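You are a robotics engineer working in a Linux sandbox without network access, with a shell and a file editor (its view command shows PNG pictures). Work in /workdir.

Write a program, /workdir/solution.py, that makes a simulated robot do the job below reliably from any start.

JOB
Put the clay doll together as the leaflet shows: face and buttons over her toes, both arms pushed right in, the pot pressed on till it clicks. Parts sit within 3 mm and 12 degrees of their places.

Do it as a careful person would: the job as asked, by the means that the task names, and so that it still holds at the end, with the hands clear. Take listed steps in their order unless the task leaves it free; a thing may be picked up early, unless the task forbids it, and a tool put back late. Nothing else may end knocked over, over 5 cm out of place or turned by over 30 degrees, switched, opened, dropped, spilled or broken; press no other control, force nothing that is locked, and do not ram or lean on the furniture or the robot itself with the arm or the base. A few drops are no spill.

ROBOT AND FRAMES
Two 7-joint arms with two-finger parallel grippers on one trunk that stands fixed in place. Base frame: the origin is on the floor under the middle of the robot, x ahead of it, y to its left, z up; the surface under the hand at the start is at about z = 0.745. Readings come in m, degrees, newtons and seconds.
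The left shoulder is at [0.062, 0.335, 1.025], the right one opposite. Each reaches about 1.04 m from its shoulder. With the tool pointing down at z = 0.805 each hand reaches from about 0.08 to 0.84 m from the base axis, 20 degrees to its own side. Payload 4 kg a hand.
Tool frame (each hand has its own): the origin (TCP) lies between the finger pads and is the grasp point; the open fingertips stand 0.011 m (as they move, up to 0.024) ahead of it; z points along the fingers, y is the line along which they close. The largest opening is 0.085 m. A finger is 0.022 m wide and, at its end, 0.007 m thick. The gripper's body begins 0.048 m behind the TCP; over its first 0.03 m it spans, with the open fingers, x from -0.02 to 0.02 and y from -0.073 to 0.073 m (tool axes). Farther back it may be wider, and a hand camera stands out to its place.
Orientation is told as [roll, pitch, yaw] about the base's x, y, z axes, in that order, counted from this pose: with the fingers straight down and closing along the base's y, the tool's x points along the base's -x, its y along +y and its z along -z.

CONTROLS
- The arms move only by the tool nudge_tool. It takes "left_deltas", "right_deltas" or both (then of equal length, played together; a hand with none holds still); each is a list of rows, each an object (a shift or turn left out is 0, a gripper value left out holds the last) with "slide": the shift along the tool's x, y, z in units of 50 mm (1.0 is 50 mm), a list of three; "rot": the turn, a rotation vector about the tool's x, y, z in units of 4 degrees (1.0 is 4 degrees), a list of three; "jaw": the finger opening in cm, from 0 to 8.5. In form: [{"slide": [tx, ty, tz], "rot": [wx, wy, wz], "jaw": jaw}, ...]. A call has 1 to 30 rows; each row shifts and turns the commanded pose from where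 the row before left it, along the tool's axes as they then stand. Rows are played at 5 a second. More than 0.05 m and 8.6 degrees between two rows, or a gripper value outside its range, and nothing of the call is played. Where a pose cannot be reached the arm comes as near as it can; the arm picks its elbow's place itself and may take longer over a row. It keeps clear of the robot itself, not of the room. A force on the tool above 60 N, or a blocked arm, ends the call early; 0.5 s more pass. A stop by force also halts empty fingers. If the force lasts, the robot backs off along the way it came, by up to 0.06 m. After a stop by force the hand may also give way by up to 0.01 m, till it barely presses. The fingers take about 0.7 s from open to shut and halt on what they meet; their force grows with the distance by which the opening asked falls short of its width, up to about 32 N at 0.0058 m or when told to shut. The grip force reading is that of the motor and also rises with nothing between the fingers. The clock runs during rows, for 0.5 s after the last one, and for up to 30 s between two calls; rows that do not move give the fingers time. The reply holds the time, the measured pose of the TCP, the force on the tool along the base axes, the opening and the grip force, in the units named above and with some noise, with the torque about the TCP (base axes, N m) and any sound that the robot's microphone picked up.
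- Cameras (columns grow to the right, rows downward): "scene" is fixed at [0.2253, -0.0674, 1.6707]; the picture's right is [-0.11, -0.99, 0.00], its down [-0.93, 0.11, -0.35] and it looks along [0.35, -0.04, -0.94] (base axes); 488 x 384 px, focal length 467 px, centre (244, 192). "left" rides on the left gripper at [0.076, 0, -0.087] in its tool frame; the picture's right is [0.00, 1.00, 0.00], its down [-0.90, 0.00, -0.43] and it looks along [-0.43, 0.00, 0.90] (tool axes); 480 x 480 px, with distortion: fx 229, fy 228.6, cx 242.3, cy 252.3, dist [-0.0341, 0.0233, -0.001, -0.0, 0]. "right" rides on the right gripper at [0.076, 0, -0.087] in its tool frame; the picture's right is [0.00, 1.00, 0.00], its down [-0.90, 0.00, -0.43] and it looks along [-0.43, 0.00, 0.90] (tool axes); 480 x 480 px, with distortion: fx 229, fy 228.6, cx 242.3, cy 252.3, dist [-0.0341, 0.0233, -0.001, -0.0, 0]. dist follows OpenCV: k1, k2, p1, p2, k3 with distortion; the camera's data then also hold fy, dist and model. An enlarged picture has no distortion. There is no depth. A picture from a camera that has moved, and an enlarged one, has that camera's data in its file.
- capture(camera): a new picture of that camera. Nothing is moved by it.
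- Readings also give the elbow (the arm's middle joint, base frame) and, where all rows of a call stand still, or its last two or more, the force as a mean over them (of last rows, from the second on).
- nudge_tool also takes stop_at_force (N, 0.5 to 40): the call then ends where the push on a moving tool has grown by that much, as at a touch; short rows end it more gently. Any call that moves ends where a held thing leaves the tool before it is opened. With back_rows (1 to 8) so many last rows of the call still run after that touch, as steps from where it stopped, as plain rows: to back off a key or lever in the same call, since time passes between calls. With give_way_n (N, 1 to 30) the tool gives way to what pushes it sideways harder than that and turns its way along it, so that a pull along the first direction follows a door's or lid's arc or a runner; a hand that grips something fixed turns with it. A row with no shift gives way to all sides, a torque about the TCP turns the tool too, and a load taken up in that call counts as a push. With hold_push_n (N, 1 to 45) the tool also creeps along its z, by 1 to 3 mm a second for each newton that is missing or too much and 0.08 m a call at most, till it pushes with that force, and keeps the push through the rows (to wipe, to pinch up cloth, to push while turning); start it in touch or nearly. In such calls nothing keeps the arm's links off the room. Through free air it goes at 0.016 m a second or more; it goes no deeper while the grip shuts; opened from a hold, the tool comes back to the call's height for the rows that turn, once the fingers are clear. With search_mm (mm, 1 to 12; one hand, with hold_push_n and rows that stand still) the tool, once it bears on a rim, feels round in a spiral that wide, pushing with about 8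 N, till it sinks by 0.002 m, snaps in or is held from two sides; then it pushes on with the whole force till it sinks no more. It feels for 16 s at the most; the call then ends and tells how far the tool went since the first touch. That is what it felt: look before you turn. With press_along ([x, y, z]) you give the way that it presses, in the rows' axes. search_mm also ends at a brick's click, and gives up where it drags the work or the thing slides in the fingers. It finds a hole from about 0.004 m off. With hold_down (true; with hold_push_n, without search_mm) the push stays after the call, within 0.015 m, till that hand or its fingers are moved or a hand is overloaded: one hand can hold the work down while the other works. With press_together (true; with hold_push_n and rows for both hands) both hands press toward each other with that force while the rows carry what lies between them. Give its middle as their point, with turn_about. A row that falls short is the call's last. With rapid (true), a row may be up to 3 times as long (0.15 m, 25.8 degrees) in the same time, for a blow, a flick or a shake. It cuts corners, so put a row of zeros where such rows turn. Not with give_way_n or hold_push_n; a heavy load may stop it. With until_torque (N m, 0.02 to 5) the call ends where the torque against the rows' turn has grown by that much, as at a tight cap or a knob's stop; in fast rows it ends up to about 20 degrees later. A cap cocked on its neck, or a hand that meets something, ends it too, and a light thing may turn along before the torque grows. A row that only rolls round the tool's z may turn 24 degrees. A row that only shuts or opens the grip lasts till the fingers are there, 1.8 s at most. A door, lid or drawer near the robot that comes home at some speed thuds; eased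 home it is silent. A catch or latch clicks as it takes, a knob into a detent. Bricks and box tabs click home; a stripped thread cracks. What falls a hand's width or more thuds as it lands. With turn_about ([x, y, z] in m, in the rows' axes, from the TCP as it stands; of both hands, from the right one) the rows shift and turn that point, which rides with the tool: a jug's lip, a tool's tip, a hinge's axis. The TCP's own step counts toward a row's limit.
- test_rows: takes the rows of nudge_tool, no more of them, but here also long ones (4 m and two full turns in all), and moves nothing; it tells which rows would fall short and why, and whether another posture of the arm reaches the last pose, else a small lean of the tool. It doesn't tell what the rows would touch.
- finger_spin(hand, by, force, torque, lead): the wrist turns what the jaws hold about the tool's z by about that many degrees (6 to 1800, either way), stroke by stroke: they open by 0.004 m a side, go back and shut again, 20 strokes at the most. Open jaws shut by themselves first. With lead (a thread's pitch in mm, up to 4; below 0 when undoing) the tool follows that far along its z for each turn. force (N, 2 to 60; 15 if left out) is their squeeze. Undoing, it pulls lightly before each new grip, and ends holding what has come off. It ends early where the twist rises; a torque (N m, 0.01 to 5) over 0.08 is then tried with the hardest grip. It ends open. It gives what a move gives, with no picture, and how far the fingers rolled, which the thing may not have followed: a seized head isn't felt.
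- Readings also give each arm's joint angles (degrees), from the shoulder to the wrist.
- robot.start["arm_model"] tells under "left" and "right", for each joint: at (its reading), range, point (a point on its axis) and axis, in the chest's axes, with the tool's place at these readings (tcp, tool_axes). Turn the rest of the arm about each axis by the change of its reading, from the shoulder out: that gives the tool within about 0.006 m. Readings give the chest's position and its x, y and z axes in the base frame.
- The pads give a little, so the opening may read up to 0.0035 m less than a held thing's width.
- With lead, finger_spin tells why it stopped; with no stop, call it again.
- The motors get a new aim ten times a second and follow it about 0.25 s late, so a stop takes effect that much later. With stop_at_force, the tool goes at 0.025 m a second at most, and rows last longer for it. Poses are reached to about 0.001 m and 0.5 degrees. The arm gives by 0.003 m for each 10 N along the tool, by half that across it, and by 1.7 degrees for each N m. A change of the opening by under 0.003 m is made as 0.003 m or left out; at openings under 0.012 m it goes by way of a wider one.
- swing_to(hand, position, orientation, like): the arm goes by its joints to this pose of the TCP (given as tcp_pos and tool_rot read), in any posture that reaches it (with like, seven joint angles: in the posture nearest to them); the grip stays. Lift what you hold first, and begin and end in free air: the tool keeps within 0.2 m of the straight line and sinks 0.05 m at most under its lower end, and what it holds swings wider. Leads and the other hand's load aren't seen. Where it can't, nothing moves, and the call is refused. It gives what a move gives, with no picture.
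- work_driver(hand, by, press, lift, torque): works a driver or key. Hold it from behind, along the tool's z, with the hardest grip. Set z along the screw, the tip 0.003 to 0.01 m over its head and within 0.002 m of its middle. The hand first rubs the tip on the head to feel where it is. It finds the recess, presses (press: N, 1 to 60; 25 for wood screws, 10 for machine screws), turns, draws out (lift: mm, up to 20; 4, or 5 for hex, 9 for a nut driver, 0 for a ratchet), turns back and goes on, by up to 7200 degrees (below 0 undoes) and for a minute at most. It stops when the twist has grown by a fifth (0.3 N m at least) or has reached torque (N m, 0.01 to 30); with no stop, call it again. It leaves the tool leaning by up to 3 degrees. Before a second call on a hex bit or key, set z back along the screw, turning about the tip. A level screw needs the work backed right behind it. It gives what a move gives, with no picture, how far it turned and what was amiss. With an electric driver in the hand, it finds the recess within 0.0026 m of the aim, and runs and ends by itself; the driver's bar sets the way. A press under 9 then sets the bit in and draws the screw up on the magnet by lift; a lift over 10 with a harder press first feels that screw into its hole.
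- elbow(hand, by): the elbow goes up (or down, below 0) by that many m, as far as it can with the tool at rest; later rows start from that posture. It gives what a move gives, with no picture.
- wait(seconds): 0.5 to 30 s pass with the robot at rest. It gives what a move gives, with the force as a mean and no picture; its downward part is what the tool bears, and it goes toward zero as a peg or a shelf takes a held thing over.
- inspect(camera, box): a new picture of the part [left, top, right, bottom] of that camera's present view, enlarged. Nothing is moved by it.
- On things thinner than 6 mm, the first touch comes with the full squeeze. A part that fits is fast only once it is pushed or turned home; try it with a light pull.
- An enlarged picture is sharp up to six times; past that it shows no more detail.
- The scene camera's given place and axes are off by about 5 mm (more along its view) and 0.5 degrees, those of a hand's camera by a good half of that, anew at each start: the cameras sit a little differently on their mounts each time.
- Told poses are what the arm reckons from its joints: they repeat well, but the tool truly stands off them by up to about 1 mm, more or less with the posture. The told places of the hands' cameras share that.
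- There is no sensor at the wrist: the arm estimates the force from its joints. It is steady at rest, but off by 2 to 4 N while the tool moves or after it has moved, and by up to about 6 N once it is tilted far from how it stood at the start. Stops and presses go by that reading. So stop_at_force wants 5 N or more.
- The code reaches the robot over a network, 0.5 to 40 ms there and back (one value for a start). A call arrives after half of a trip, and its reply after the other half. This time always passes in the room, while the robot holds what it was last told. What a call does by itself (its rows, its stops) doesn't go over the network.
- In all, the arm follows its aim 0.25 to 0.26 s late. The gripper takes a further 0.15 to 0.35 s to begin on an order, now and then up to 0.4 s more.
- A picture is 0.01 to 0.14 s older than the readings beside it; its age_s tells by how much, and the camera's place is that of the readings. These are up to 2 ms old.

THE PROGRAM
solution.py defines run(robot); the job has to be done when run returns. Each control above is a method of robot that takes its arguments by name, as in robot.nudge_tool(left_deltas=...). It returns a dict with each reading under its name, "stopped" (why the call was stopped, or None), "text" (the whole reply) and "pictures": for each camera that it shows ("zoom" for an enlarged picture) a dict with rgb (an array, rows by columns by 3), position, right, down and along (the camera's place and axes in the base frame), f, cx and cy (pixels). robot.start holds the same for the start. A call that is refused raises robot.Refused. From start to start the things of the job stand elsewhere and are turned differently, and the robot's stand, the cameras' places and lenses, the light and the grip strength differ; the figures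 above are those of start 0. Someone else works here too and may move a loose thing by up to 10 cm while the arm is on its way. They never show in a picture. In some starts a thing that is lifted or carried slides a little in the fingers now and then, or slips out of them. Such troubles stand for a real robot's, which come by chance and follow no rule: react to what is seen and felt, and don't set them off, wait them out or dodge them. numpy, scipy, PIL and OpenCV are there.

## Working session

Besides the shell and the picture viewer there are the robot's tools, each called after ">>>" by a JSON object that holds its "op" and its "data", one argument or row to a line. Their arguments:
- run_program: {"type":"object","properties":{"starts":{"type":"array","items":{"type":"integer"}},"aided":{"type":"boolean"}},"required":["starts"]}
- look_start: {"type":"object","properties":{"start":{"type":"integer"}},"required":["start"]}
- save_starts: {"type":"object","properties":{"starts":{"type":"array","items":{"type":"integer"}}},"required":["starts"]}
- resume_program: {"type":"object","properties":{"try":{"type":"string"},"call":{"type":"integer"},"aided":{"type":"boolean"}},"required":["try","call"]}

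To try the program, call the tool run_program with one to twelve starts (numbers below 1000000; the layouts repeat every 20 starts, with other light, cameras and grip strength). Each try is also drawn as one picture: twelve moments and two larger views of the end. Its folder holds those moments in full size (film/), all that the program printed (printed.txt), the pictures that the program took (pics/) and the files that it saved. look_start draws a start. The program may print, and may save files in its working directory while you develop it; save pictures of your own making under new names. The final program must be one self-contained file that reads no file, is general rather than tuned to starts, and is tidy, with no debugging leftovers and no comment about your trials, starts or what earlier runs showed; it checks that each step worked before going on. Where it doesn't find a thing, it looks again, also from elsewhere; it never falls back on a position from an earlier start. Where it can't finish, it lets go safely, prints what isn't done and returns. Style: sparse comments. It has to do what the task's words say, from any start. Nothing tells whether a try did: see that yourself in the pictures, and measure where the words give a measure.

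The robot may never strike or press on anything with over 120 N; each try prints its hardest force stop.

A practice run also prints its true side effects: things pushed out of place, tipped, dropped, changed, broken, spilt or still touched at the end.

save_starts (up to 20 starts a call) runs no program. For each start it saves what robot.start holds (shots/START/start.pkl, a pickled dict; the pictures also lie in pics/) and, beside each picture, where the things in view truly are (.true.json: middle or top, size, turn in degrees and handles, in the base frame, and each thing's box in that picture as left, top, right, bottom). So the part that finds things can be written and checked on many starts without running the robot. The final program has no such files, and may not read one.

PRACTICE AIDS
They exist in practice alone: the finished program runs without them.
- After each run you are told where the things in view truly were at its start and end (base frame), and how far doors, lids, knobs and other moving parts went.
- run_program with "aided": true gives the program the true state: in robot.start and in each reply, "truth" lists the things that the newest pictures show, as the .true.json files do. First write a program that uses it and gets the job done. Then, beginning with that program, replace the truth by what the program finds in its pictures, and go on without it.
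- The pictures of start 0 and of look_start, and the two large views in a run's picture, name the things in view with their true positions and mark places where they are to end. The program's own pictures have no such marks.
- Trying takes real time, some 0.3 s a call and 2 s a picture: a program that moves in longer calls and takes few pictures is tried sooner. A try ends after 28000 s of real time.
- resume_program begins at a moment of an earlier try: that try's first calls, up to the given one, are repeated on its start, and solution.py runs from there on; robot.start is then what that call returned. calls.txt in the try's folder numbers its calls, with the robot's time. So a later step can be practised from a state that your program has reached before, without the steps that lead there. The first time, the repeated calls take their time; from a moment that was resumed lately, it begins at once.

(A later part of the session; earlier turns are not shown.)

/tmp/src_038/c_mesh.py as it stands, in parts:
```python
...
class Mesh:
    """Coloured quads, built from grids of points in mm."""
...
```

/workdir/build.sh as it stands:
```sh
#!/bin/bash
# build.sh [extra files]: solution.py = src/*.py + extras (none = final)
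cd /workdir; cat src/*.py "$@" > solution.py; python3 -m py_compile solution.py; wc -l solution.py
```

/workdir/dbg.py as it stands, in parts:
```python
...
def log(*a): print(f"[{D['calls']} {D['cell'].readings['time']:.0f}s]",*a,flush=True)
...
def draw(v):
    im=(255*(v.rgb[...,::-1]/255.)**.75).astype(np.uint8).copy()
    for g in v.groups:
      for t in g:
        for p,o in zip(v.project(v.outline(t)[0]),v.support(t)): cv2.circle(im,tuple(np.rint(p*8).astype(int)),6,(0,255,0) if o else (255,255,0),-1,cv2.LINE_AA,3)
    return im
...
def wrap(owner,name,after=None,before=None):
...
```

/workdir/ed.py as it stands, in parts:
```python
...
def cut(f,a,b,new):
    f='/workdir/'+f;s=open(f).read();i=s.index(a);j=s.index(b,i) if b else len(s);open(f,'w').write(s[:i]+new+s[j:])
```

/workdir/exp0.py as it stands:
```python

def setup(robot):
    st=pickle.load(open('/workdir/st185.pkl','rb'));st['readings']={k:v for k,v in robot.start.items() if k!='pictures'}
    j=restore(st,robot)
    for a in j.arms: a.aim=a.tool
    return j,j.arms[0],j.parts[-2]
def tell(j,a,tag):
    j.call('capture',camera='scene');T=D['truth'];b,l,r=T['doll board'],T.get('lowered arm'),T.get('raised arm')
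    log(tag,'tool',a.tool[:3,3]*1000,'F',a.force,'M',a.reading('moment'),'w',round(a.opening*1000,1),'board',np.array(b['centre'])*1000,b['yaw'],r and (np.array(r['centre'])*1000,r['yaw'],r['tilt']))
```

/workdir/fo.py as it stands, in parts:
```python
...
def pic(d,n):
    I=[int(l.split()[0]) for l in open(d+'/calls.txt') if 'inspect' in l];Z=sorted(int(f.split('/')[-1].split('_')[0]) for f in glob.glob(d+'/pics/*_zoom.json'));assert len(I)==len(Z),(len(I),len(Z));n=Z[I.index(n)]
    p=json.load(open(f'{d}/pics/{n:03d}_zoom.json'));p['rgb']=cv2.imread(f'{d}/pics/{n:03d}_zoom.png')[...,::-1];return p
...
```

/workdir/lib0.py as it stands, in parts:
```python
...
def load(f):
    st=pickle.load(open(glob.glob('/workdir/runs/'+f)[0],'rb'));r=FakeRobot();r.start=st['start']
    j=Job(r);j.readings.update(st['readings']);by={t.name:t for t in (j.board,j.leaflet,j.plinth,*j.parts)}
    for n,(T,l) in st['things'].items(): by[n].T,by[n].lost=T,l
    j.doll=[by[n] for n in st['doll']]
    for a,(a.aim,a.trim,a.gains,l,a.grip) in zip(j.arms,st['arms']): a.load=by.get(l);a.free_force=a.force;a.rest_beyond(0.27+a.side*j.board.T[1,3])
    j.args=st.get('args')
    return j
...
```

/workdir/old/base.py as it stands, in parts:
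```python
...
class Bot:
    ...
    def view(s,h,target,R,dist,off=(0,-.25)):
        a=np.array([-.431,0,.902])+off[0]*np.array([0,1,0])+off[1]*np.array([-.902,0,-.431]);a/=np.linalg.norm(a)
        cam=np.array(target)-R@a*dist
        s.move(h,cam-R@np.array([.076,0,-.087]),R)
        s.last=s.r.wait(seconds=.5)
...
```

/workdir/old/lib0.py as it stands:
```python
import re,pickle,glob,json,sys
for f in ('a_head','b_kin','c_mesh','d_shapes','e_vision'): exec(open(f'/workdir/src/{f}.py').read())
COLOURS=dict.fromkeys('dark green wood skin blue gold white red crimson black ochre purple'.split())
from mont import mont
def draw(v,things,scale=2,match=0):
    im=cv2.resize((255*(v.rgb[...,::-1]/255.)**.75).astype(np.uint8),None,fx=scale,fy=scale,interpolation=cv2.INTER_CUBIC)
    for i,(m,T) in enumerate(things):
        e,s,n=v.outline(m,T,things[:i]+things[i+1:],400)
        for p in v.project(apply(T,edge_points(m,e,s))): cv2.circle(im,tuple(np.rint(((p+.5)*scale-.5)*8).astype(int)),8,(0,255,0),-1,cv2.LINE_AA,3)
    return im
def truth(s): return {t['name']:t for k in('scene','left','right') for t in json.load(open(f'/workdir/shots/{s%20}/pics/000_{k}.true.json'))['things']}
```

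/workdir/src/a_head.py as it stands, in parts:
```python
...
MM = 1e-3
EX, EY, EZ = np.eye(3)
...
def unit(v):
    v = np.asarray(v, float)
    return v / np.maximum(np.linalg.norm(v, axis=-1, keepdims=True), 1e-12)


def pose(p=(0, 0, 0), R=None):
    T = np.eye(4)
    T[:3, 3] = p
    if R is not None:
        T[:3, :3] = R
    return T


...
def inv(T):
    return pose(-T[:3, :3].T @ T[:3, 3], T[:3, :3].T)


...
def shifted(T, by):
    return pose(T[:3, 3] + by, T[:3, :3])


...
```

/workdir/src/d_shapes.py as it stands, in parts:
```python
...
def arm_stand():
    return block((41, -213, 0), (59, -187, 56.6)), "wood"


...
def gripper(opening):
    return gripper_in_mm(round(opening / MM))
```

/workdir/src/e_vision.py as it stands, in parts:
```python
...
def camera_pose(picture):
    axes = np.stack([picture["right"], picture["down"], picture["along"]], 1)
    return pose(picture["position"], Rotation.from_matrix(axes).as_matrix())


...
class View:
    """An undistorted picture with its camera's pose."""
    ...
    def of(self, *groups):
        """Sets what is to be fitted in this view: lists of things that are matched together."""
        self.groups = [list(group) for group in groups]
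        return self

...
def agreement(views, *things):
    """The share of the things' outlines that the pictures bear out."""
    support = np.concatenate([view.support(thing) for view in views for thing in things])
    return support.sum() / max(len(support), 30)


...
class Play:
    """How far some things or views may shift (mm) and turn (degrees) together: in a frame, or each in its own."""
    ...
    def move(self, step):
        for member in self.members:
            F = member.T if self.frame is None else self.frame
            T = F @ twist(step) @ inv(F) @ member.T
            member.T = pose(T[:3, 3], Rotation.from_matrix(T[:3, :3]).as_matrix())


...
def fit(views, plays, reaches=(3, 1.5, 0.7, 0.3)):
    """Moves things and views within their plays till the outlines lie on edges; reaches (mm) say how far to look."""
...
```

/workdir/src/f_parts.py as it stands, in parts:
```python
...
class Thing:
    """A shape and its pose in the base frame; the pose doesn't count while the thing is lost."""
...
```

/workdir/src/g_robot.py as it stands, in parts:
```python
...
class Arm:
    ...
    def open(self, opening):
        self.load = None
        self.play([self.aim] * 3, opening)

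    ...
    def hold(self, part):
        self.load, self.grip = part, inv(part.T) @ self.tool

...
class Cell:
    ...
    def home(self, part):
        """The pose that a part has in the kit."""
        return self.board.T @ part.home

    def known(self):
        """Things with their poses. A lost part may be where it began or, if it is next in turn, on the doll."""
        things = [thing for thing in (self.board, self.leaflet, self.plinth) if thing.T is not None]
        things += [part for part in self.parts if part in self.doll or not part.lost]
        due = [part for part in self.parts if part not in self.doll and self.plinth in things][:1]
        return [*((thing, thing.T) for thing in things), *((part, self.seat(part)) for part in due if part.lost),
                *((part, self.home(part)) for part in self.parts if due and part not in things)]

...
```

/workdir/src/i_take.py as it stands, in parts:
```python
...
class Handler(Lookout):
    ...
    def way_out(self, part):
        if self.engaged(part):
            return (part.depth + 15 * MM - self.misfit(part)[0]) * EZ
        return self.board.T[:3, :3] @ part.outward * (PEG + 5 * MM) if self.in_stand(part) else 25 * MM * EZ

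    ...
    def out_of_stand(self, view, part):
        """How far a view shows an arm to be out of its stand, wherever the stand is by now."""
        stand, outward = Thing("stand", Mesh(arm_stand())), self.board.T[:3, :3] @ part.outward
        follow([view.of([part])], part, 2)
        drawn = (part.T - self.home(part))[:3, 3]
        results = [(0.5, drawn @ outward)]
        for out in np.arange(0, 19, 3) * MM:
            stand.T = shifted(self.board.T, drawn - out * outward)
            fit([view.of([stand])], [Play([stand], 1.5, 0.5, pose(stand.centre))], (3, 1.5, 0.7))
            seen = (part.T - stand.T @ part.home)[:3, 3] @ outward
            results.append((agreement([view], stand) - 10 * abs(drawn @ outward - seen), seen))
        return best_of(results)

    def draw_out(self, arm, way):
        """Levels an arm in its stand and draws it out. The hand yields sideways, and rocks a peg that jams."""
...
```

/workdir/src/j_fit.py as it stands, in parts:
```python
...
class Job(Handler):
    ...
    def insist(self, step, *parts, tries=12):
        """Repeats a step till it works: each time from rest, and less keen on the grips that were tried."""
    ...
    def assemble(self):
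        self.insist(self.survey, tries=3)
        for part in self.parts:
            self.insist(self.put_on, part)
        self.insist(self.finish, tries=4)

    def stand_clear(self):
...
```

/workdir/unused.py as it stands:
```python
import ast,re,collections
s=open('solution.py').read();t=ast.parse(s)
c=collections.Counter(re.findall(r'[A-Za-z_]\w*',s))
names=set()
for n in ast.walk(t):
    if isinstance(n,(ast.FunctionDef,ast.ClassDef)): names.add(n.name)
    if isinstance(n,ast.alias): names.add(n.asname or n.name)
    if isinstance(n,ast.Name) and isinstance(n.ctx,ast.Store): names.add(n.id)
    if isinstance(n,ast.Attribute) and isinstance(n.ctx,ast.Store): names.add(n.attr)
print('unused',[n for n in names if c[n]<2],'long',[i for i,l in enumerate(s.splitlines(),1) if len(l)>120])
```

```bash
cd /workdir && ls runs/051_start185/pics/*zoom.png | tail -4; cat > t9.py <<'EOF'
exec(open('fo.py').read())
b0=best_of
def best_of(r):
    if np.ndim(r[0][1])==0: print([(round(float(s),2),round(float(o)*1000,1)) for s,o in r])
    return b0(r)
ims=[]
for f in ['runs/049_start185/'+str(631)]+sorted(glob.glob('runs/05[12]_start185/pics/*_zoom.json')):
    j=load('051_start185/x.pkl');a=j.arms[0];p=j.parts[-2]
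    if f.endswith('json'): q=json.load(open(f));q['rgb']=cv2.imread(f[:-4]+'png')[...,::-1]
    else: q=pic('runs/049_start185',631)
    p.T=shifted(p.T,12*MM*EY)
    v=View(q,camera_pose(q)@a.trim,a.gains,j.known()+[(gripper(.008),camera_pose(q)@inv(a.mount))]);o=j.out_of_stand(v,p);print(f,o*1000)
    s=Thing('s',Mesh(arm_stand()),T=shifted(j.board.T,(p.T-j.home(p))[:3,3]-o*EY));ims.append(cv2.resize(draw(v.of([p],[s])),(480,480)))
cv2.imwrite('/tmp/b.png',np.hstack(ims))
EOF
./py t9.py
```

```text
runs/051_start185/pics/690_zoom.png
runs/051_start185/pics/693_zoom.png
[(0.5, 12.4), (0.17, 2.2), (0.68, 2.7), (0.38, 6.7), (0.43, 9.5), (0.43, 13.0), (0.4, 16.6), (0.4, 19.5)]
runs/049_start185/631 2.6815267895087813
[(0.5, 13.4), (0.33, -0.6), (0.24, 4.2), (0.23, 4.2), (0.48, 6.5), (0.4, 9.8), (0.38, 15.3), (0.31, 18.5)]
runs/051_start185/pics/690_zoom.json 13.382960411808975
[(0.5, 13.3), (0.87, 4.0), (0.87, 4.0), (0.88, 4.0), (0.48, 5.7), (0.39, 11.4), (0.4, 14.7), (0.34, 17.6)]
runs/051_start185/pics/693_zoom.json 4.031651176642392
[(0.5, 14.1), (0.25, 2.4), (0.26, 2.5), (0.4, 8.1), (0.54, 10.9), (0.97, 14.0), (0.97, 14.0), (0.97, 14.1)]
runs/052_start185/pics/703_zoom.json 14.014399849556769
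```

View /tmp/b.png

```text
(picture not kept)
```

```bash
cd /workdir && cat > e.py <<'EOF'
from ed import *
cut('src/i_take.py','        drawn = (part.T','        return best_of(results)','''        drawn = (part.T - self.home(part))[:3, 3] @ outward
        results = [(0.5, drawn)]
        for out in np.arange(0, 19, 3) * MM:
            stand.T = shifted(self.board.T, (drawn - out) * outward)
            fit([view.of([stand])], [Play([stand], 1.5, 0.5, pose(stand.centre))], (3, 1.5, 0.7))
            seen = (part.T - stand.T @ part.home)[:3, 3] @ outward
            results.append((agreement([view], stand) - 10 * abs(drawn - seen), seen))
''')
EOF
python3 e.py; ./py t9.py; timeout 500 ./py t8.py | tr '|' '\n' | awk -F'>' 'NF>1{n++; if($2<13.5) print} END{print n}'; cat > exp.py <<'EOF'
wrap(Handler,'out_of_stand',lambda r,j,v,p:(log('OUT',r*1000),tell(j,j.arms[0],'')))
def run0(robot):
    j,a,p=setup(robot);way=j.way_out(p);a.hold(p);tell(j,a,'start');a.free_force=-30*EY
    j.draw_out(a,way);log('board',j.board.T[:3,3],j.plinth.T[:3,3])
    j.assemble();j.stand_clear();print('together')
EOF
./build.sh dbg.py exp0.py exp.py
```

```text
[(0.5, 12.4), (0.68, 2.7), (0.68, 2.7), (0.49, 6.8), (0.49, 7.2), (0.49, 12.6), (0.37, 15.0), (0.38, 18.9)]
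runs/049_start185/631 2.71199050931914
[(0.5, 13.4), (0.76, 4.2), (0.76, 4.3), (0.76, 4.3), (0.47, 6.5), (0.4, 12.3), (0.42, 14.8), (0.32, 18.2)]
runs/051_start185/pics/690_zoom.json 4.250662902132274
[(0.5, 13.3), (0.88, 4.0), (0.88, 4.0), (0.88, 4.0), (0.47, 5.9), (0.4, 7.9), (0.4, 14.9), (0.34, 17.7)]
runs/051_start185/pics/693_zoom.json 4.04883040095505
[(0.5, 14.1), (0.25, 2.5), (0.27, 4.0), (0.4, 8.2), (0.53, 11.0), (0.97, 14.1), (0.97, 14.1), (0.96, 14.1)]
runs/052_start185/pics/703_zoom.json 14.096189784946645
 044_123 l r -194.1>-189.8 
 046_165 r l 12.4>1.8 
86
2318 solution.py
```

>>> {"op": "resume_program", "data": {
  "try": "049_start185",
  "call": 620,
  "aided": true
}}

```text
start 185: the program ran to its end; ended at 1715 s after 421 calls; force stops 0; side effects: none; picture: runs/053_start185/film.png
truly, at the start (base frame, m): doll skirt middle [0.678, 0.04, 0.788], turned -90.0 degrees; doll belt middle [0.573, 0.12, 0.767], turned -90.0 degrees; doll bodice middle [0.678, 0.12, 0.779], turned -90.0 degrees; doll necklace middle [0.573, 0.04, 0.766], turned -90.0 degrees; doll head middle [0.713, -0.119, 0.772], turned -14.0 degrees; head pad middle [0.573, -0.29, 0.766], turned -90.0 degrees; raised arm middle [0.678, -0.264, 0.83], turned -90.0 degrees; lowered arm middle [0.67, -0.303, 0.789], turned -90.0 degrees; doll pot middle [0.565, -0.183, 0.767], turned 25.0 degrees; doll plinth middle [0.628, -0.085, 0.835], turned -90.0 degrees; doll board middle [0.628, -0.085, 0.778], turned -90.0 degrees
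truly, at the end (base frame, m): doll skirt middle [0.627, -0.086, 0.794], turned -98.0 degrees; doll belt middle [0.627, -0.086, 0.823], turned -98.0 degrees; doll bodice middle [0.627, -0.086, 0.843], turned -98.0 degrees; doll necklace middle [0.627, -0.086, 0.862], turned -98.0 degrees; doll head middle [0.632, -0.086, 0.883], turned -98.0 degrees; raised arm middle [0.631, -0.063, 0.876], turned -99.0 degrees; lowered arm middle [0.616, -0.107, 0.835], turned -95.0 degrees; doll pot middle [0.627, -0.086, 0.92], turned -13.0 degrees; doll plinth middle [0.627, -0.086, 0.835], turned -91.0 degrees; orange t-shirt middle [0.771, 0.355, 0.777], its own corners (two of the hem, then the upper outer ends) [[0.692, 0.35, 0.746], [0.764, 0.358, 0.746], [0.82, 0.256, 0.746], [0.716, 0.432, 0.746]], the middle of its top edge [0.855, 0.332, 0.75], 20% lying open; doll board middle [0.628, -0.085, 0.778], turned -90.0 degrees
the raised arm meets the doll too soon. | the raised arm meets the doll too soon. | not right home: pot. | the pot is fast on the doll. | together 1328s cpu 130s 190MB
```

```bash
cd /workdir; ./build.sh; f=$(ls -d runs/05*_start185 | tail -1)/log.txt; head -16 $f | sed 's/array//; s/  */ /g' | cut -c1-200; grep "OUT\|TROUBLE\|SEAT\|Error" $f
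```

```text
2189 solution.py
[621 967s] start tool [ 672.2 -243.1 827. ] F [-1.5 -0.6 2.6] M [0.28 0.02 0. ] w 7.9 board [628. -85. 778.] -90.0 (([ 680., -265., 831.]), -91.0, 3)
[631 974s] present 0.84 0.76 raised arm [ 678.49 -256.71 805.45] [ 0.61 3.6 -1.22] TRUE d[ 0.32 -0.92 1.54] yaw -1.0 tilt 3
[631 974s] OUT 15.166579087574739
[632 974s] tool [ 671.7 -228.6 828. ] F [-0.2 -0.2 0.5] M [ 0.15 -0.3 -0.07] w 7.9 board [628. -85. 778.] -90.0 (([ 680., -250., 831.]), -91.0, 3)
[632 974s] board [ 0.63 -0.09 0.76] [ 0.63 -0.09 0.76]
[632 974s] === SAVED skirt
[634 975s] present 0.65 0.62 raised arm [ 682.85 -256.45 803.88] [1.01 0.4 7.61] TRUE d[ 2.29 -0.83 0.05] yaw -1.0 tilt 3
[636 985s] travel left [ 450. 270. 1040.] az -75 tilt 20 cam 0.3 [-32. 12. -30. 100. -15. 66. 83.] [-0. -1. -1. 0. 0. -0. -0.] [0.]
[638 994s] travel right [507.95 -68.57 900.63] az 0 tilt 55 cam -0.8 [ 34. 37. -26. 128. 112. 60. 27.] [-1. -0. -1. 0. 0. 0. 0.] [0.2]
[639 994s] present 0.88 0.91 plinth [626.35 -82.18 755.22] [-0.01 -0. -0.1 ] TRUE d[0.35 1.84 0.22] yaw 0.0 tilt 0
[642 1002s] travel left [660.11 20.31 872.4 ] az -85 tilt 34 cam 0.5 [ -0. 55. -28. 68. -13. 49. 60.] [ -7. 5. -20. -0. 24. -1. -15.] [0.]
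[643 1002s] shift [ 0.44 -1.98 -0.12]
[647 1002s] present 0.78 0.73 raised arm [663.39 -5.35 847.19] [ 3.2 4.96 -8.43] TRUE d[ 0.4 -0.16 -0.53] yaw -10.0 tilt 5
[647 1002s] REL [37.23 61.73 -1.08] [ 3.09 4.86 -9.25] doll -0.3 TRUE d[ 0.73 -0.22 -0.55] yaw 0.0 tilt 0
[647 1002s] present 0.77 0.74 raised arm [663.36 -5.55 847.01] [ 3.06 4.8 -8.96] TRUE d[ 0.35 -0.3 -0.72] yaw -10.0 tilt 5
[651 1014s] TROUBLE in carry_out : the raised arm meets the doll too soon
[631 974s] OUT 15.166579087574739
[651 1014s] TROUBLE in carry_out : the raised arm meets the doll too soon
[671 1057s] TROUBLE in carry_out : the raised arm meets the doll too soon
[784 1288s] SEAT raised arm False [5.89 1.   2.29]
[807 1326s] OUT 14.83045424942081
[883 1445s] SEAT lowered arm True [0.32 0.44 1.69]
[945 1535s] SEAT pot False [0.02 0.08 0.44]
[948 1539s] SEAT raised arm True [0.33 0.73 1.25]
[951 1542s] SEAT lowered arm True [1.01 0.51 1.44]
[970 1597s] TROUBLE in put_on : the pot is fast on the doll
[976 1610s] SEAT pot True [0.04 0.1  0.46]
[1034 1701s] SEAT pot True [0.04 0.17 0.34]
[1037 1704s] SEAT raised arm True [0.42 0.58 1.45]
[1040 1708s] SEAT lowered arm True [0.73 0.39 5.96]
```

```bash
cd /workdir && cat > exp.py <<'EOF'
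wrap(Handler,'out_of_stand',lambda r,j,v,p:(log('OUT',r*1000),tell(j,j.arms[0],''),setattr(j.arms[0],'free_force',0*EZ)))
def run0(robot):
    j,a,p=setup(robot);way=j.way_out(p);a.hold(p);tell(j,a,'start');a.free_force=0*EZ
    level = pose(p.T[:3, 3], j.board.T[:3, :3]);a.move(level @ inv(p.T) @ a.aim);tell(j,a,'level')
    for _ in range(8):
        force = a.force - a.free_force
        a.move(shifted(a.aim, way / 8 + 0.1 * MM * (force - unit(way) * (force @ unit(way)))));tell(j,a,'draw')
    a.free_force=-30*EY
    j.draw_out(a,way/15);log('board',j.board.T[:3,3]*1000,j.plinth.T[:3,3]*1000)
    j.insist(j.put_on,p);j.stand_clear();print('on')
EOF
./build.sh dbg.py exp0.py exp.py
```

```text
2323 solution.py
```

>>> {"op": "resume_program", "data": {
  "try": "049_start185",
  "call": 620,
  "aided": true
}}

```text
start 185: the program ran to its end; ended at 1128 s after 120 calls; force stops 0; side effects: none; picture: runs/054_start185/film.png
truly, at the start (base frame, m): doll skirt middle [0.678, 0.04, 0.788], turned -90.0 degrees; doll belt middle [0.573, 0.12, 0.767], turned -90.0 degrees; doll bodice middle [0.678, 0.12, 0.779], turned -90.0 degrees; doll necklace middle [0.573, 0.04, 0.766], turned -90.0 degrees; doll head middle [0.713, -0.119, 0.772], turned -14.0 degrees; head pad middle [0.573, -0.29, 0.766], turned -90.0 degrees; raised arm middle [0.678, -0.264, 0.83], turned -90.0 degrees; lowered arm middle [0.67, -0.303, 0.789], turned -90.0 degrees; doll pot middle [0.565, -0.183, 0.767], turned 25.0 degrees; doll plinth middle [0.628, -0.085, 0.835], turned -90.0 degrees; doll board middle [0.628, -0.085, 0.778], turned -90.0 degrees
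truly, at the end (base frame, m): doll skirt middle [0.625, -0.076, 0.794], turned -89.0 degrees; doll belt middle [0.625, -0.076, 0.823], turned -89.0 degrees; doll bodice middle [0.625, -0.076, 0.843], turned -89.0 degrees; doll necklace middle [0.625, -0.076, 0.862], turned -89.0 degrees; doll head middle [0.63, -0.075, 0.883], turned -89.0 degrees; head pad middle [0.625, -0.076, 0.903], turned -90.0 degrees; raised arm middle [0.625, -0.046, 0.876], turned -89.0 degrees; lowered arm middle [0.669, -0.294, 0.789], turned -90.0 degrees; doll pot middle [0.625, -0.075, 0.92], turned -12.0 degrees; orange t-shirt middle [0.771, 0.355, 0.777], its own corners (two of the hem, then the upper outer ends) [[0.692, 0.35, 0.746], [0.764, 0.358, 0.746], [0.82, 0.256, 0.746], [0.716, 0.432, 0.746]], the middle of its top edge [0.855, 0.332, 0.75], 20% lying open; doll plinth middle [0.625, -0.075, 0.835], turned -90.0 degrees; doll board middle [0.627, -0.076, 0.778], turned -90.0 degrees
on 366s cpu 17s 189MB
```

```bash
cd /workdir; ./build.sh; f=$(ls -d runs/05*_start185 | tail -1)/log.txt; sed -n 10,28p $f | sed 's/array//; s/  */ /g' | cut -c1-200; grep "OUT\|TROUBLE\|SEAT\|Error" $f
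```

```text
2189 solution.py
[636 973s] l move 1 [ 671.6 -235.6 827.2] off [-0.97 -4.81 -0.92] 0.7 F [ 0.8 -10.4 1. ] w 0.0079
[637 973s] draw tool [ 671.6 -235.6 827.2] F [ 0.8 -10.4 1. ] M [ 0.47 -0.38 0.16] w 7.9 board [627. -80. 778.] -90.0 (([ 679., -257., 831.]), -91.0, 3)
[639 974s] draw tool [ 672.1 -231. 827.5] F [ 0.3 -5.4 1.2] M [ 0.08 -0.31 0.03] w 7.9 board [627. -76. 778.] -90.0 (([ 680., -253., 831.]), -91.0, 3)
[649 980s] present 0.70 0.65 raised arm [ 683.53 -254.83 805.43] [ 1.6 -0.2 6.81] TRUE d[ 2.81 -0.52 1.67] yaw -2.0 tilt 3
[649 980s] OUT 7.743416700280948
[650 980s] tool [ 672.2 -227.7 827.8] F [-0.1 -1. 1.1] M [ 0.57 -0.56 0.19] w 7.9 board [627. -76. 778.] -90.0 (([ 680., -249., 831.]), -92.0, 3)
[667 1003s] present 0.63 0.55 raised arm [ 685.88 -245.16 803.19] [ 8.74 -4.08 7.56] TRUE d[ 4.67 1.49 -0.19] yaw -7.0 tilt 6
[667 1003s] OUT 17.426360517361296
[668 1003s] tool [ 671.5 -220.9 828.2] F [ 0.9 0.4 -0.8] M [-0.03 -0.29 -0.01] w 7.9 board [627. -76. 778.] -90.0 (([ 680., -244., 832.]), -97.0, 6)
[668 1003s] board [628. -76.28 755. ] [628. -76.28 755. ]
[670 1005s] present 0.62 0.50 raised arm [ 685.94 -245.02 803.86] [ 8.66 -3.71 8.4 ] TRUE d[4.87 1.67 0.49] yaw -7.0 tilt 6
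[672 1014s] travel left [ 450. 270. 1040.] az -75 tilt 20 cam 0.3 [-31. 12. -29. 100. -15. 66. 83.] [-1. -1. -2. 0. 1. -0. -1.] [0.]
[674 1024s] travel right [507.95 -59.85 900.63] az 0 tilt 55 cam -0.8 [ 35. 37. -26. 127. 111. 60. 28.] [-1. 0. -2. 0. 0. 1. 0.] [0.16]
[675 1024s] present 0.83 0.90 plinth [625.05 -73.22 755.3 ] [-0.02 -0. -0.03] TRUE d[0.05 1.81 0.3 ] yaw 0.0 tilt 0
[678 1033s] travel left [652.37 34.3 870.47] az -92 tilt 41 cam 0.6 [ -6. 59. -31. 67. -20. 53. 68.] [ -7. 6. -20. -0. 24. -2. -16.] [0.]
[679 1033s] shift [ 0.03 -2.21 0.16]
[683 1033s] present 0.80 0.82 raised arm [653.79 5.58 850.42] [ -5.37 6.39 -12.77] TRUE d[ 0.56 -0.66 -0.36] yaw -12.0 tilt 9
[683 1033s] REL [29.35 63.83 1.53] [ -5.45 6.39 -13.21] doll 0.0 TRUE d[ 0.05 -0.4 -0.14] yaw 0.0 tilt 0
[683 1033s] present 0.81 0.82 raised arm [653.66 5.37 850.1 ] [ -5.44 6.34 -12.81] TRUE d[ 0.42 -0.84 -0.69] yaw -12.0 tilt 9
[649 980s] OUT 7.743416700280948
[667 1003s] OUT 17.426360517361296
[737 1118s] SEAT raised arm False [6.32 1.97 2.21]
```

```bash
cd /workdir && ./build.sh && python3 unused.py && cp solution.py solution_055.py && md5sum solution.py && grep -c "development only\|pickle\|truth" solution.py
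```

```text
2189 solution.py
unused ['run'] long []
23015bc7b2d5980132ae16d90b6a66b3  solution.py
0
```

>>> {"op": "run_program", "data": {
  "starts": [205,188,189,190,191,192,193,194]
}}

```text
start 205: the program ran to its end; ended at 1263 s after 792 calls; force stops 0; side effects: none; picture: runs/055_start205/film.png
truly, at the start (base frame, m): doll skirt middle [0.678, 0.04, 0.788], turned -90.0 degrees; doll belt middle [0.573, 0.12, 0.767], turned -90.0 degrees; doll bodice middle [0.678, 0.12, 0.779], turned -90.0 degrees; doll necklace middle [0.573, 0.04, 0.766], turned -90.0 degrees; doll head middle [0.713, -0.119, 0.772], turned -14.0 degrees; head pad middle [0.573, -0.29, 0.766], turned -90.0 degrees; raised arm middle [0.678, -0.264, 0.83], turned -90.0 degrees; lowered arm middle [0.67, -0.303, 0.789], turned -90.0 degrees; doll pot middle [0.565, -0.183, 0.767], turned 25.0 degrees; doll plinth middle [0.628, -0.085, 0.835], turned -90.0 degrees; doll board middle [0.628, -0.085, 0.778], turned -90.0 degrees
truly, at the end (base frame, m): doll skirt middle [0.629, -0.085, 0.794], turned -89.0 degrees; doll belt middle [0.629, -0.085, 0.823], turned -89.0 degrees; doll bodice middle [0.63, -0.085, 0.843], turned -89.0 degrees; doll necklace middle [0.63, -0.085, 0.862], turned -89.0 degrees; doll head middle [0.635, -0.085, 0.883], turned -89.0 degrees; raised arm middle [0.631, -0.062, 0.876], turned -89.0 degrees; lowered arm middle [0.622, -0.107, 0.835], turned -89.0 degrees; doll pot middle [0.63, -0.085, 0.92], turned -2.0 degrees; orange t-shirt middle [0.771, 0.355, 0.777], its own corners (two of the hem, then the upper outer ends) [[0.692, 0.35, 0.746], [0.764, 0.358, 0.746], [0.82, 0.256, 0.746], [0.716, 0.432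, 0.746]], the middle of its top edge [0.855, 0.332, 0.75], 20% lying open; doll plinth middle [0.63, -0.085, 0.835], turned -89.0 degrees; doll board middle [0.628, -0.085, 0.778], turned -90.0 degrees
The doll is together.

start 188: the program ran to its end; ended at 1316 s after 863 calls; force stops 0; side effects: none; picture: runs/055_start188/film.png
truly, at the start (base frame, m): doll skirt middle [0.528, 0.09, 0.788], turned -90.0 degrees; doll belt middle [0.423, 0.17, 0.767], turned -90.0 degrees; doll bodice middle [0.528, 0.17, 0.779], turned -90.0 degrees; doll necklace middle [0.423, 0.09, 0.766], turned -90.0 degrees; doll head middle [0.277, 0.059, 0.761], turned 50.0 degrees; head pad middle [0.423, -0.24, 0.766], turned -90.0 degrees; raised arm middle [0.528, -0.214, 0.83], turned -90.0 degrees; lowered arm middle [0.52, -0.253, 0.789], turned -90.0 degrees; doll pot middle [0.579, -0.105, 0.767], turned -142.0 degrees; orange t-shirt middle [0.621, 0.405, 0.777], its own corners (two of the hem, then the upper outer ends) [[0.542, 0.4, 0.746], [0.614, 0.408, 0.746], [0.67, 0.306, 0.746], [0.566, 0.482, 0.746]], the middle of its top edge [0.705, 0.382, 0.75], 20% lying open; doll plinth middle [0.478, -0.035, 0.835], turned -90.0 degrees; doll board middle [0.478, -0.035, 0.778], turned -90.0 degrees; doll leaflet middle [0.724, -0.041, 0.878], turned -88.0 degrees
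truly, at the end (base frame, m): doll skirt middle [0.48, -0.032, 0.794], turned -89.0 degrees; doll belt middle [0.48, -0.032, 0.823], turned -89.0 degrees; doll bodice middle [0.48, -0.032, 0.843], turned -88.0 degrees; doll necklace middle [0.48, -0.032, 0.862], turned -88.0 degrees; doll head middle [0.485, -0.032, 0.883], turned -88.0 degrees; head pad middle [0.48, -0.032, 0.903], turned -88.0 degrees; raised arm middle [0.481, -0.008, 0.876], turned -88.0 degrees; lowered arm middle [0.474, -0.054, 0.834], turned -84.0 degrees; doll pot middle [0.48, -0.032, 0.92], turned -136.0 degrees; orange t-shirt middle [0.621, 0.405, 0.777], its own corners (two of the hem, then the upper outer ends) [[0.542, 0.4, 0.746], [0.614, 0.408, 0.746], [0.67, 0.306, 0.746], [0.566, 0.482, 0.746]], the middle of its top edge [0.705, 0.382, 0.75], 20% lying open; doll plinth middle [0.48, -0.032, 0.835], turned -89.0 degrees; doll board middle [0.478, -0.035, 0.778], turned -90.0 degrees; doll leaflet middle [0.724, -0.041, 0.878], turned -88.0 degrees
Trying again: not right home: lowered arm.
The doll is together.

start 189: the program ran to its end; ended at 1297 s after 806 calls; force stops 0; side effects: none; picture: runs/055_start189/film.png
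truly, at the start (base frame, m): doll skirt middle [0.628, 0.14, 0.788], turned -90.0 degrees; doll belt middle [0.523, 0.22, 0.767], turned -90.0 degrees; doll bodice middle [0.628, 0.22, 0.779], turned -90.0 degrees; doll necklace middle [0.523, 0.14, 0.766], turned -90.0 degrees; doll head middle [0.693, 0.019, 0.772], turned 86.0 degrees; head pad middle [0.523, -0.19, 0.766], turned -90.0 degrees; raised arm middle [0.628, -0.164, 0.83], turned -90.0 degrees; lowered arm middle [0.62, -0.203, 0.789], turned -90.0 degrees; doll pot middle [0.654, -0.115, 0.767], turned -36.0 degrees; doll plinth middle [0.578, 0.015, 0.835], turned -90.0 degrees; doll board middle [0.578, 0.015, 0.778], turned -90.0 degrees; doll leaflet middle [0.852, 0.022, 0.878], turned -94.0 degrees
truly, at the end (base frame, m): doll skirt middle [0.578, 0.017, 0.794], turned -91.0 degrees; doll belt middle [0.578, 0.017, 0.823], turned -91.0 degrees; doll bodice middle [0.578, 0.017, 0.843], turned -91.0 degrees; doll necklace middle [0.578, 0.017, 0.862], turned -91.0 degrees; doll head middle [0.583, 0.017, 0.883], turned -91.0 degrees; lowered arm middle [0.571, -0.005, 0.835], turned -88.0 degrees; doll plinth middle [0.578, 0.017, 0.835], turned -90.0 degrees; orange t-shirt middle [0.721, 0.454, 0.777], its own corners (two of the hem, then the upper outer ends) [[0.642, 0.45, 0.746], [0.714, 0.458, 0.746], [0.77, 0.356, 0.746], [0.666, 0.531, 0.746]], the middle of its top edge [0.805, 0.432, 0.75], 20% lying open; doll board middle [0.578, 0.015, 0.778], turned -90.0 degrees
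The doll is together.

start 190: the program ran to its end; ended at 2674 s after 965 calls; force stops 0; side effects: dl pot broken; gift tee was pushed out of place; picture: runs/055_start190/film.png
truly, at the start (base frame, m): doll skirt middle [0.678, 0.09, 0.788], turned -90.0 degrees; doll belt middle [0.573, 0.17, 0.767], turned -90.0 degrees; doll bodice middle [0.678, 0.17, 0.779], turned -90.0 degrees; doll necklace middle [0.573, 0.09, 0.766], turned -90.0 degrees; doll head middle [0.723, -0.033, 0.772], turned 175.0 degrees; head pad middle [0.573, -0.24, 0.766], turned -90.0 degrees; raised arm middle [0.678, -0.214, 0.83], turned -90.0 degrees; lowered arm middle [0.67, -0.253, 0.789], turned -90.0 degrees; doll pot middle [0.767, -0.185, 0.76], turned 93.0 degrees; doll plinth middle [0.628, -0.035, 0.835], turned -90.0 degrees; doll board middle [0.628, -0.035, 0.778], turned -90.0 degrees
truly, at the end (base frame, m): doll skirt middle [0.628, -0.034, 0.794], turned -90.0 degrees; doll belt middle [0.628, -0.034, 0.823], turned -89.0 degrees; doll bodice middle [0.628, -0.034, 0.843], turned -90.0 degrees; doll necklace middle [0.628, -0.034, 0.862], turned -90.0 degrees; doll head middle [0.633, -0.034, 0.883], turned -89.0 degrees; head pad middle [0.628, -0.035, 0.903], turned -89.0 degrees; raised arm middle [0.678, -0.214, 0.83], turned -90.0 degrees; lowered arm middle [0.67, -0.253, 0.789], turned -90.0 degrees; doll pot middle [-8.352, 11.858, -60.003], turned 169.0 degrees; doll plinth middle [0.628, -0.034, 0.835], turned -90.0 degrees; orange t-shirt middle [0.772, 0.344, 0.77], its own corners (two of the hem, then the upper outer ends) [[0.69, 0.393, 0.747], [0.784, 0.382, 0.752], [0.817, 0.276, 0.746], [0.714, 0.48, 0.746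]], the middle of its top edge [0.879, 0.361, 0.749], 28% lying open; doll board middle [0.628, -0.035, 0.778], turned -90.0 degrees
Trying again: the pot isn't where it was.
Trying again: the pot isn't where it was.
Trying again: the pot isn't where it was.
Trying again: the pot slipped out of the fingers.
Trying again: the pot is nowhere to be seen.
Trying again: the pot is nowhere to be seen.
Trying again: the pot is nowhere to be seen.
Not done: pot, raised arm, lowered arm (the pot is nowhere to be seen).

start 191: the program ran to its end; ended at 1229 s after 771 calls; force stops 0; side effects: none; picture: runs/055_start191/film.png
truly, at the start (base frame, m): doll skirt middle [0.628, 0.09, 0.788], turned -90.0 degrees; doll belt middle [0.523, 0.17, 0.767], turned -90.0 degrees; doll bodice middle [0.628, 0.17, 0.779], turned -90.0 degrees; doll necklace middle [0.523, 0.09, 0.766], turned -90.0 degrees; doll head middle [0.561, -0.165, 0.772], turned 143.0 degrees; head pad middle [0.523, -0.24, 0.766], turned -90.0 degrees; raised arm middle [0.628, -0.214, 0.83], turned -90.0 degrees; lowered arm middle [0.62, -0.253, 0.789], turned -90.0 degrees; doll pot middle [0.664, -0.094, 0.767], turned 144.0 degrees; doll plinth middle [0.578, -0.035, 0.835], turned -90.0 degrees; doll board middle [0.578, -0.035, 0.778], turned -90.0 degrees
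truly, at the end (base frame, m): doll skirt middle [0.581, -0.034, 0.794], turned -91.0 degrees; doll belt middle [0.581, -0.034, 0.823], turned -91.0 degrees; doll bodice middle [0.581, -0.034, 0.843], turned -91.0 degrees; doll necklace middle [0.581, -0.034, 0.862], turned -91.0 degrees; doll head middle [0.586, -0.034, 0.883], turned -91.0 degrees; head pad middle [0.581, -0.034, 0.903], turned -91.0 degrees; raised arm middle [0.582, -0.011, 0.876], turned -94.0 degrees; lowered arm middle [0.573, -0.057, 0.834], turned -87.0 degrees; doll pot middle [0.581, -0.034, 0.92], turned 135.0 degrees; orange t-shirt middle [0.721, 0.404, 0.777], its own corners (two of the hem, then the upper outer ends) [[0.642, 0.4, 0.746], [0.714, 0.408, 0.746], [0.77, 0.306, 0.746], [0.666, 0.481, 0.746]], the middle of its top edge [0.805, 0.382, 0.75], 20% lying open; doll plinth middle [0.581, -0.034, 0.835], turned -91.0 degrees; doll board middle [0.578, -0.035, 0.778], turned -90.0 degrees
The doll is together.

start 192: the program ran to its end; ended at 1297 s after 807 calls; force stops 0; side effects: none; picture: runs/055_start192/film.png
truly, at the start (base frame, m): doll skirt middle [0.628, 0.04, 0.788], turned -90.0 degrees; doll belt middle [0.523, 0.12, 0.767], turned -90.0 degrees; doll bodice middle [0.628, 0.12, 0.779], turned -90.0 degrees; doll necklace middle [0.523, 0.04, 0.766], turned -90.0 degrees; doll head middle [0.666, -0.023, 0.772], turned 99.0 degrees; head pad middle [0.523, -0.29, 0.766], turned -90.0 degrees; raised arm middle [0.628, -0.264, 0.83], turned -90.0 degrees; lowered arm middle [0.62, -0.303, 0.789], turned -90.0 degrees; doll pot middle [0.629, -0.218, 0.767], turned 104.0 degrees; doll plinth middle [0.578, -0.085, 0.835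], turned -90.0 degrees; doll board middle [0.578, -0.085, 0.778], turned -90.0 degrees; orange t-shirt middle [0.721, 0.354, 0.777], its own corners (two of the hem, then the upper outer ends) [[0.642, 0.35, 0.746], [0.714, 0.358, 0.746], [0.77, 0.256, 0.746], [0.666, 0.431, 0.746]], the middle of its top edge [0.805, 0.332, 0.75], 20% lying open; doll leaflet middle [0.854, -0.143, 0.878], turned -88.0 degrees
truly, at the end (base frame, m): doll skirt middle [0.581, -0.085, 0.794], turned -89.0 degrees; doll belt middle [0.581, -0.085, 0.823], turned -88.0 degrees; doll bodice middle [0.581, -0.085, 0.843], turned -88.0 degrees; doll necklace middle [0.581, -0.085, 0.862], turned -88.0 degrees; doll head middle [0.586, -0.084, 0.883], turned -88.0 degrees; raised arm middle [0.581, -0.061, 0.876], turned -91.0 degrees; lowered arm middle [0.574, -0.107, 0.834], turned -87.0 degrees; doll pot middle [0.581, -0.085, 0.92], turned -165.0 degrees; orange t-shirt middle [0.721, 0.354, 0.777], its own corners (two of the hem, then the upper outer ends) [[0.642, 0.35, 0.746], [0.714, 0.358, 0.746], [0.77, 0.256, 0.746], [0.666, 0.431, 0.746]], the middle of its top edge [0.805, 0.332, 0.75], 20% lying open; doll plinth middle [0.581, -0.085, 0.835], turned -88.0 degrees; doll board middle [0.578, -0.085, 0.778], turned -90.0 degrees
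Trying again: the pot isn't where it was.
The doll is together.

start 193: the program ran to its end; ended at 1479 s after 959 calls; force stops 1, the hardest at 60 N; side effects: none; picture: runs/055_start193/film.png
truly, at the start (base frame, m): doll skirt middle [0.528, 0.09, 0.788], turned -90.0 degrees; doll belt middle [0.423, 0.17, 0.767], turned -90.0 degrees; doll bodice middle [0.528, 0.17, 0.779], turned -90.0 degrees; doll necklace middle [0.423, 0.09, 0.766], turned -90.0 degrees; doll head middle [0.571, -0.068, 0.772], turned 153.0 degrees; head pad middle [0.423, -0.24, 0.766], turned -90.0 degrees; raised arm middle [0.528, -0.214, 0.83], turned -90.0 degrees; lowered arm middle [0.52, -0.253, 0.789], turned -90.0 degrees; doll pot middle [0.455, -0.164, 0.767], turned -146.0 degrees; doll plinth middle [0.478, -0.035, 0.835], turned -90.0 degrees; doll board middle [0.478, -0.035, 0.778], turned -90.0 degrees; doll leaflet middle [0.73, -0.087, 0.878], turned -88.0 degrees; orange t-shirt middle [0.621, 0.404, 0.777], its own corners (two of the hem, then the upper outer ends) [[0.542, 0.4, 0.746], [0.614, 0.408, 0.746], [0.67, 0.306, 0.746], [0.566, 0.481, 0.746]], the middle of its top edge [0.705, 0.382, 0.75], 20% lying open
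truly, at the end (base frame, m): doll skirt middle [0.479, -0.029, 0.794], turned -94.0 degrees; doll belt middle [0.479, -0.029, 0.823], turned -94.0 degrees; doll bodice middle [0.479, -0.029, 0.843], turned -94.0 degrees; doll necklace middle [0.479, -0.029, 0.862], turned -94.0 degrees; doll head middle [0.484, -0.029, 0.883], turned -94.0 degrees; head pad middle [0.479, -0.029, 0.903], turned -95.0 degrees; raised arm middle [0.482, -0.006, 0.876], turned -94.0 degrees; lowered arm middle [0.47, -0.051, 0.834], turned -90.0 degrees; doll pot middle [0.479, -0.029, 0.92], turned 150.0 degrees; orange t-shirt middle [0.621, 0.404, 0.777], its own corners (two of the hem, then the upper outer ends) [[0.542, 0.4, 0.746], [0.614, 0.408, 0.746], [0.67, 0.306, 0.746], [0.566, 0.481, 0.746]], the middle of its top edge [0.705, 0.382, 0.75], 20% lying open; doll plinth middle [0.479, -0.029, 0.835], turned -91.0 degrees; doll board middle [0.478, -0.035, 0.778], turned -90.0 degrees; doll leaflet middle [0.73, -0.087, 0.878], turned -88.0 degrees
Trying again: not right home: lowered arm.
Trying again: not right home: lowered arm.
Trying again: stopped in row 1 (right hand): the force on the tool passed its limit at 60 N (the readings are from after the stop); the commanded pose is now the measured one.
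The doll is together.

start 194: the program ran to its end; ended at 646 s after 401 calls; force stops 0; side effects: none; picture: runs/055_start194/film.png
truly, at the start (base frame, m): doll skirt middle [0.678, 0.19, 0.788], turned -90.0 degrees; doll belt middle [0.573, 0.27, 0.767], turned -90.0 degrees; doll bodice middle [0.678, 0.27, 0.779], turned -90.0 degrees; doll necklace middle [0.573, 0.19, 0.766], turned -90.0 degrees; doll head middle [0.63, -0.04, 0.772], turned 161.0 degrees; head pad middle [0.573, -0.14, 0.766], turned -90.0 degrees; raised arm middle [0.678, -0.114, 0.83], turned -90.0 degrees; lowered arm middle [0.67, -0.153, 0.789], turned -90.0 degrees; doll pot middle [0.747, 0.022, 0.767], turned 97.0 degrees; doll plinth middle [0.628, 0.065, 0.835], turned -90.0 degrees; doll board middle [0.628, 0.065, 0.778], turned -90.0 degrees
truly, at the end (base frame, m): doll skirt middle [0.628, 0.065, 0.794], turned -90.0 degrees; doll belt middle [0.628, 0.065, 0.823], turned -90.0 degrees; doll bodice middle [0.628, 0.066, 0.843], turned -89.0 degrees; doll necklace middle [0.628, 0.066, 0.862], turned -89.0 degrees; doll head middle [0.615, -0.045, 0.771], turned 138.0 degrees; head pad middle [0.573, -0.14, 0.766], turned -90.0 degrees; raised arm middle [0.678, -0.114, 0.83], turned -90.0 degrees; lowered arm middle [0.67, -0.153, 0.789], turned -90.0 degrees; doll pot middle [0.747, 0.022, 0.767], turned 97.0 degrees; doll plinth middle [0.628, 0.065, 0.835], turned -90.0 degrees; doll board middle [0.628, 0.065, 0.778], turned -90.0 degrees; orange t-shirt middle [0.771, 0.504, 0.777], its own corners (two of the hem, then the upper outer ends) [[0.692, 0.5, 0.746], [0.764, 0.508, 0.746], [0.82, 0.406, 0.746], [0.716, 0.581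, 0.746]], the middle of its top edge [0.855, 0.482, 0.75], 20% lying open
Trying again: the left hand has no free way.
Trying again: the left hand has no free way.
Trying again: the left hand has no free way.
Trying again: the left hand has no free way.
Trying again: the left hand has no free way.
Trying again: the left hand has no free way.
Trying again: the left hand has no free way.
Trying again: the left hand has no free way.
Trying again: the left hand has no free way.
Trying again: the left hand has no free way.
Trying again: the left hand has no free way.
Not done: head, pad, pot, raised arm, lowered arm (the left hand has no free way).
```

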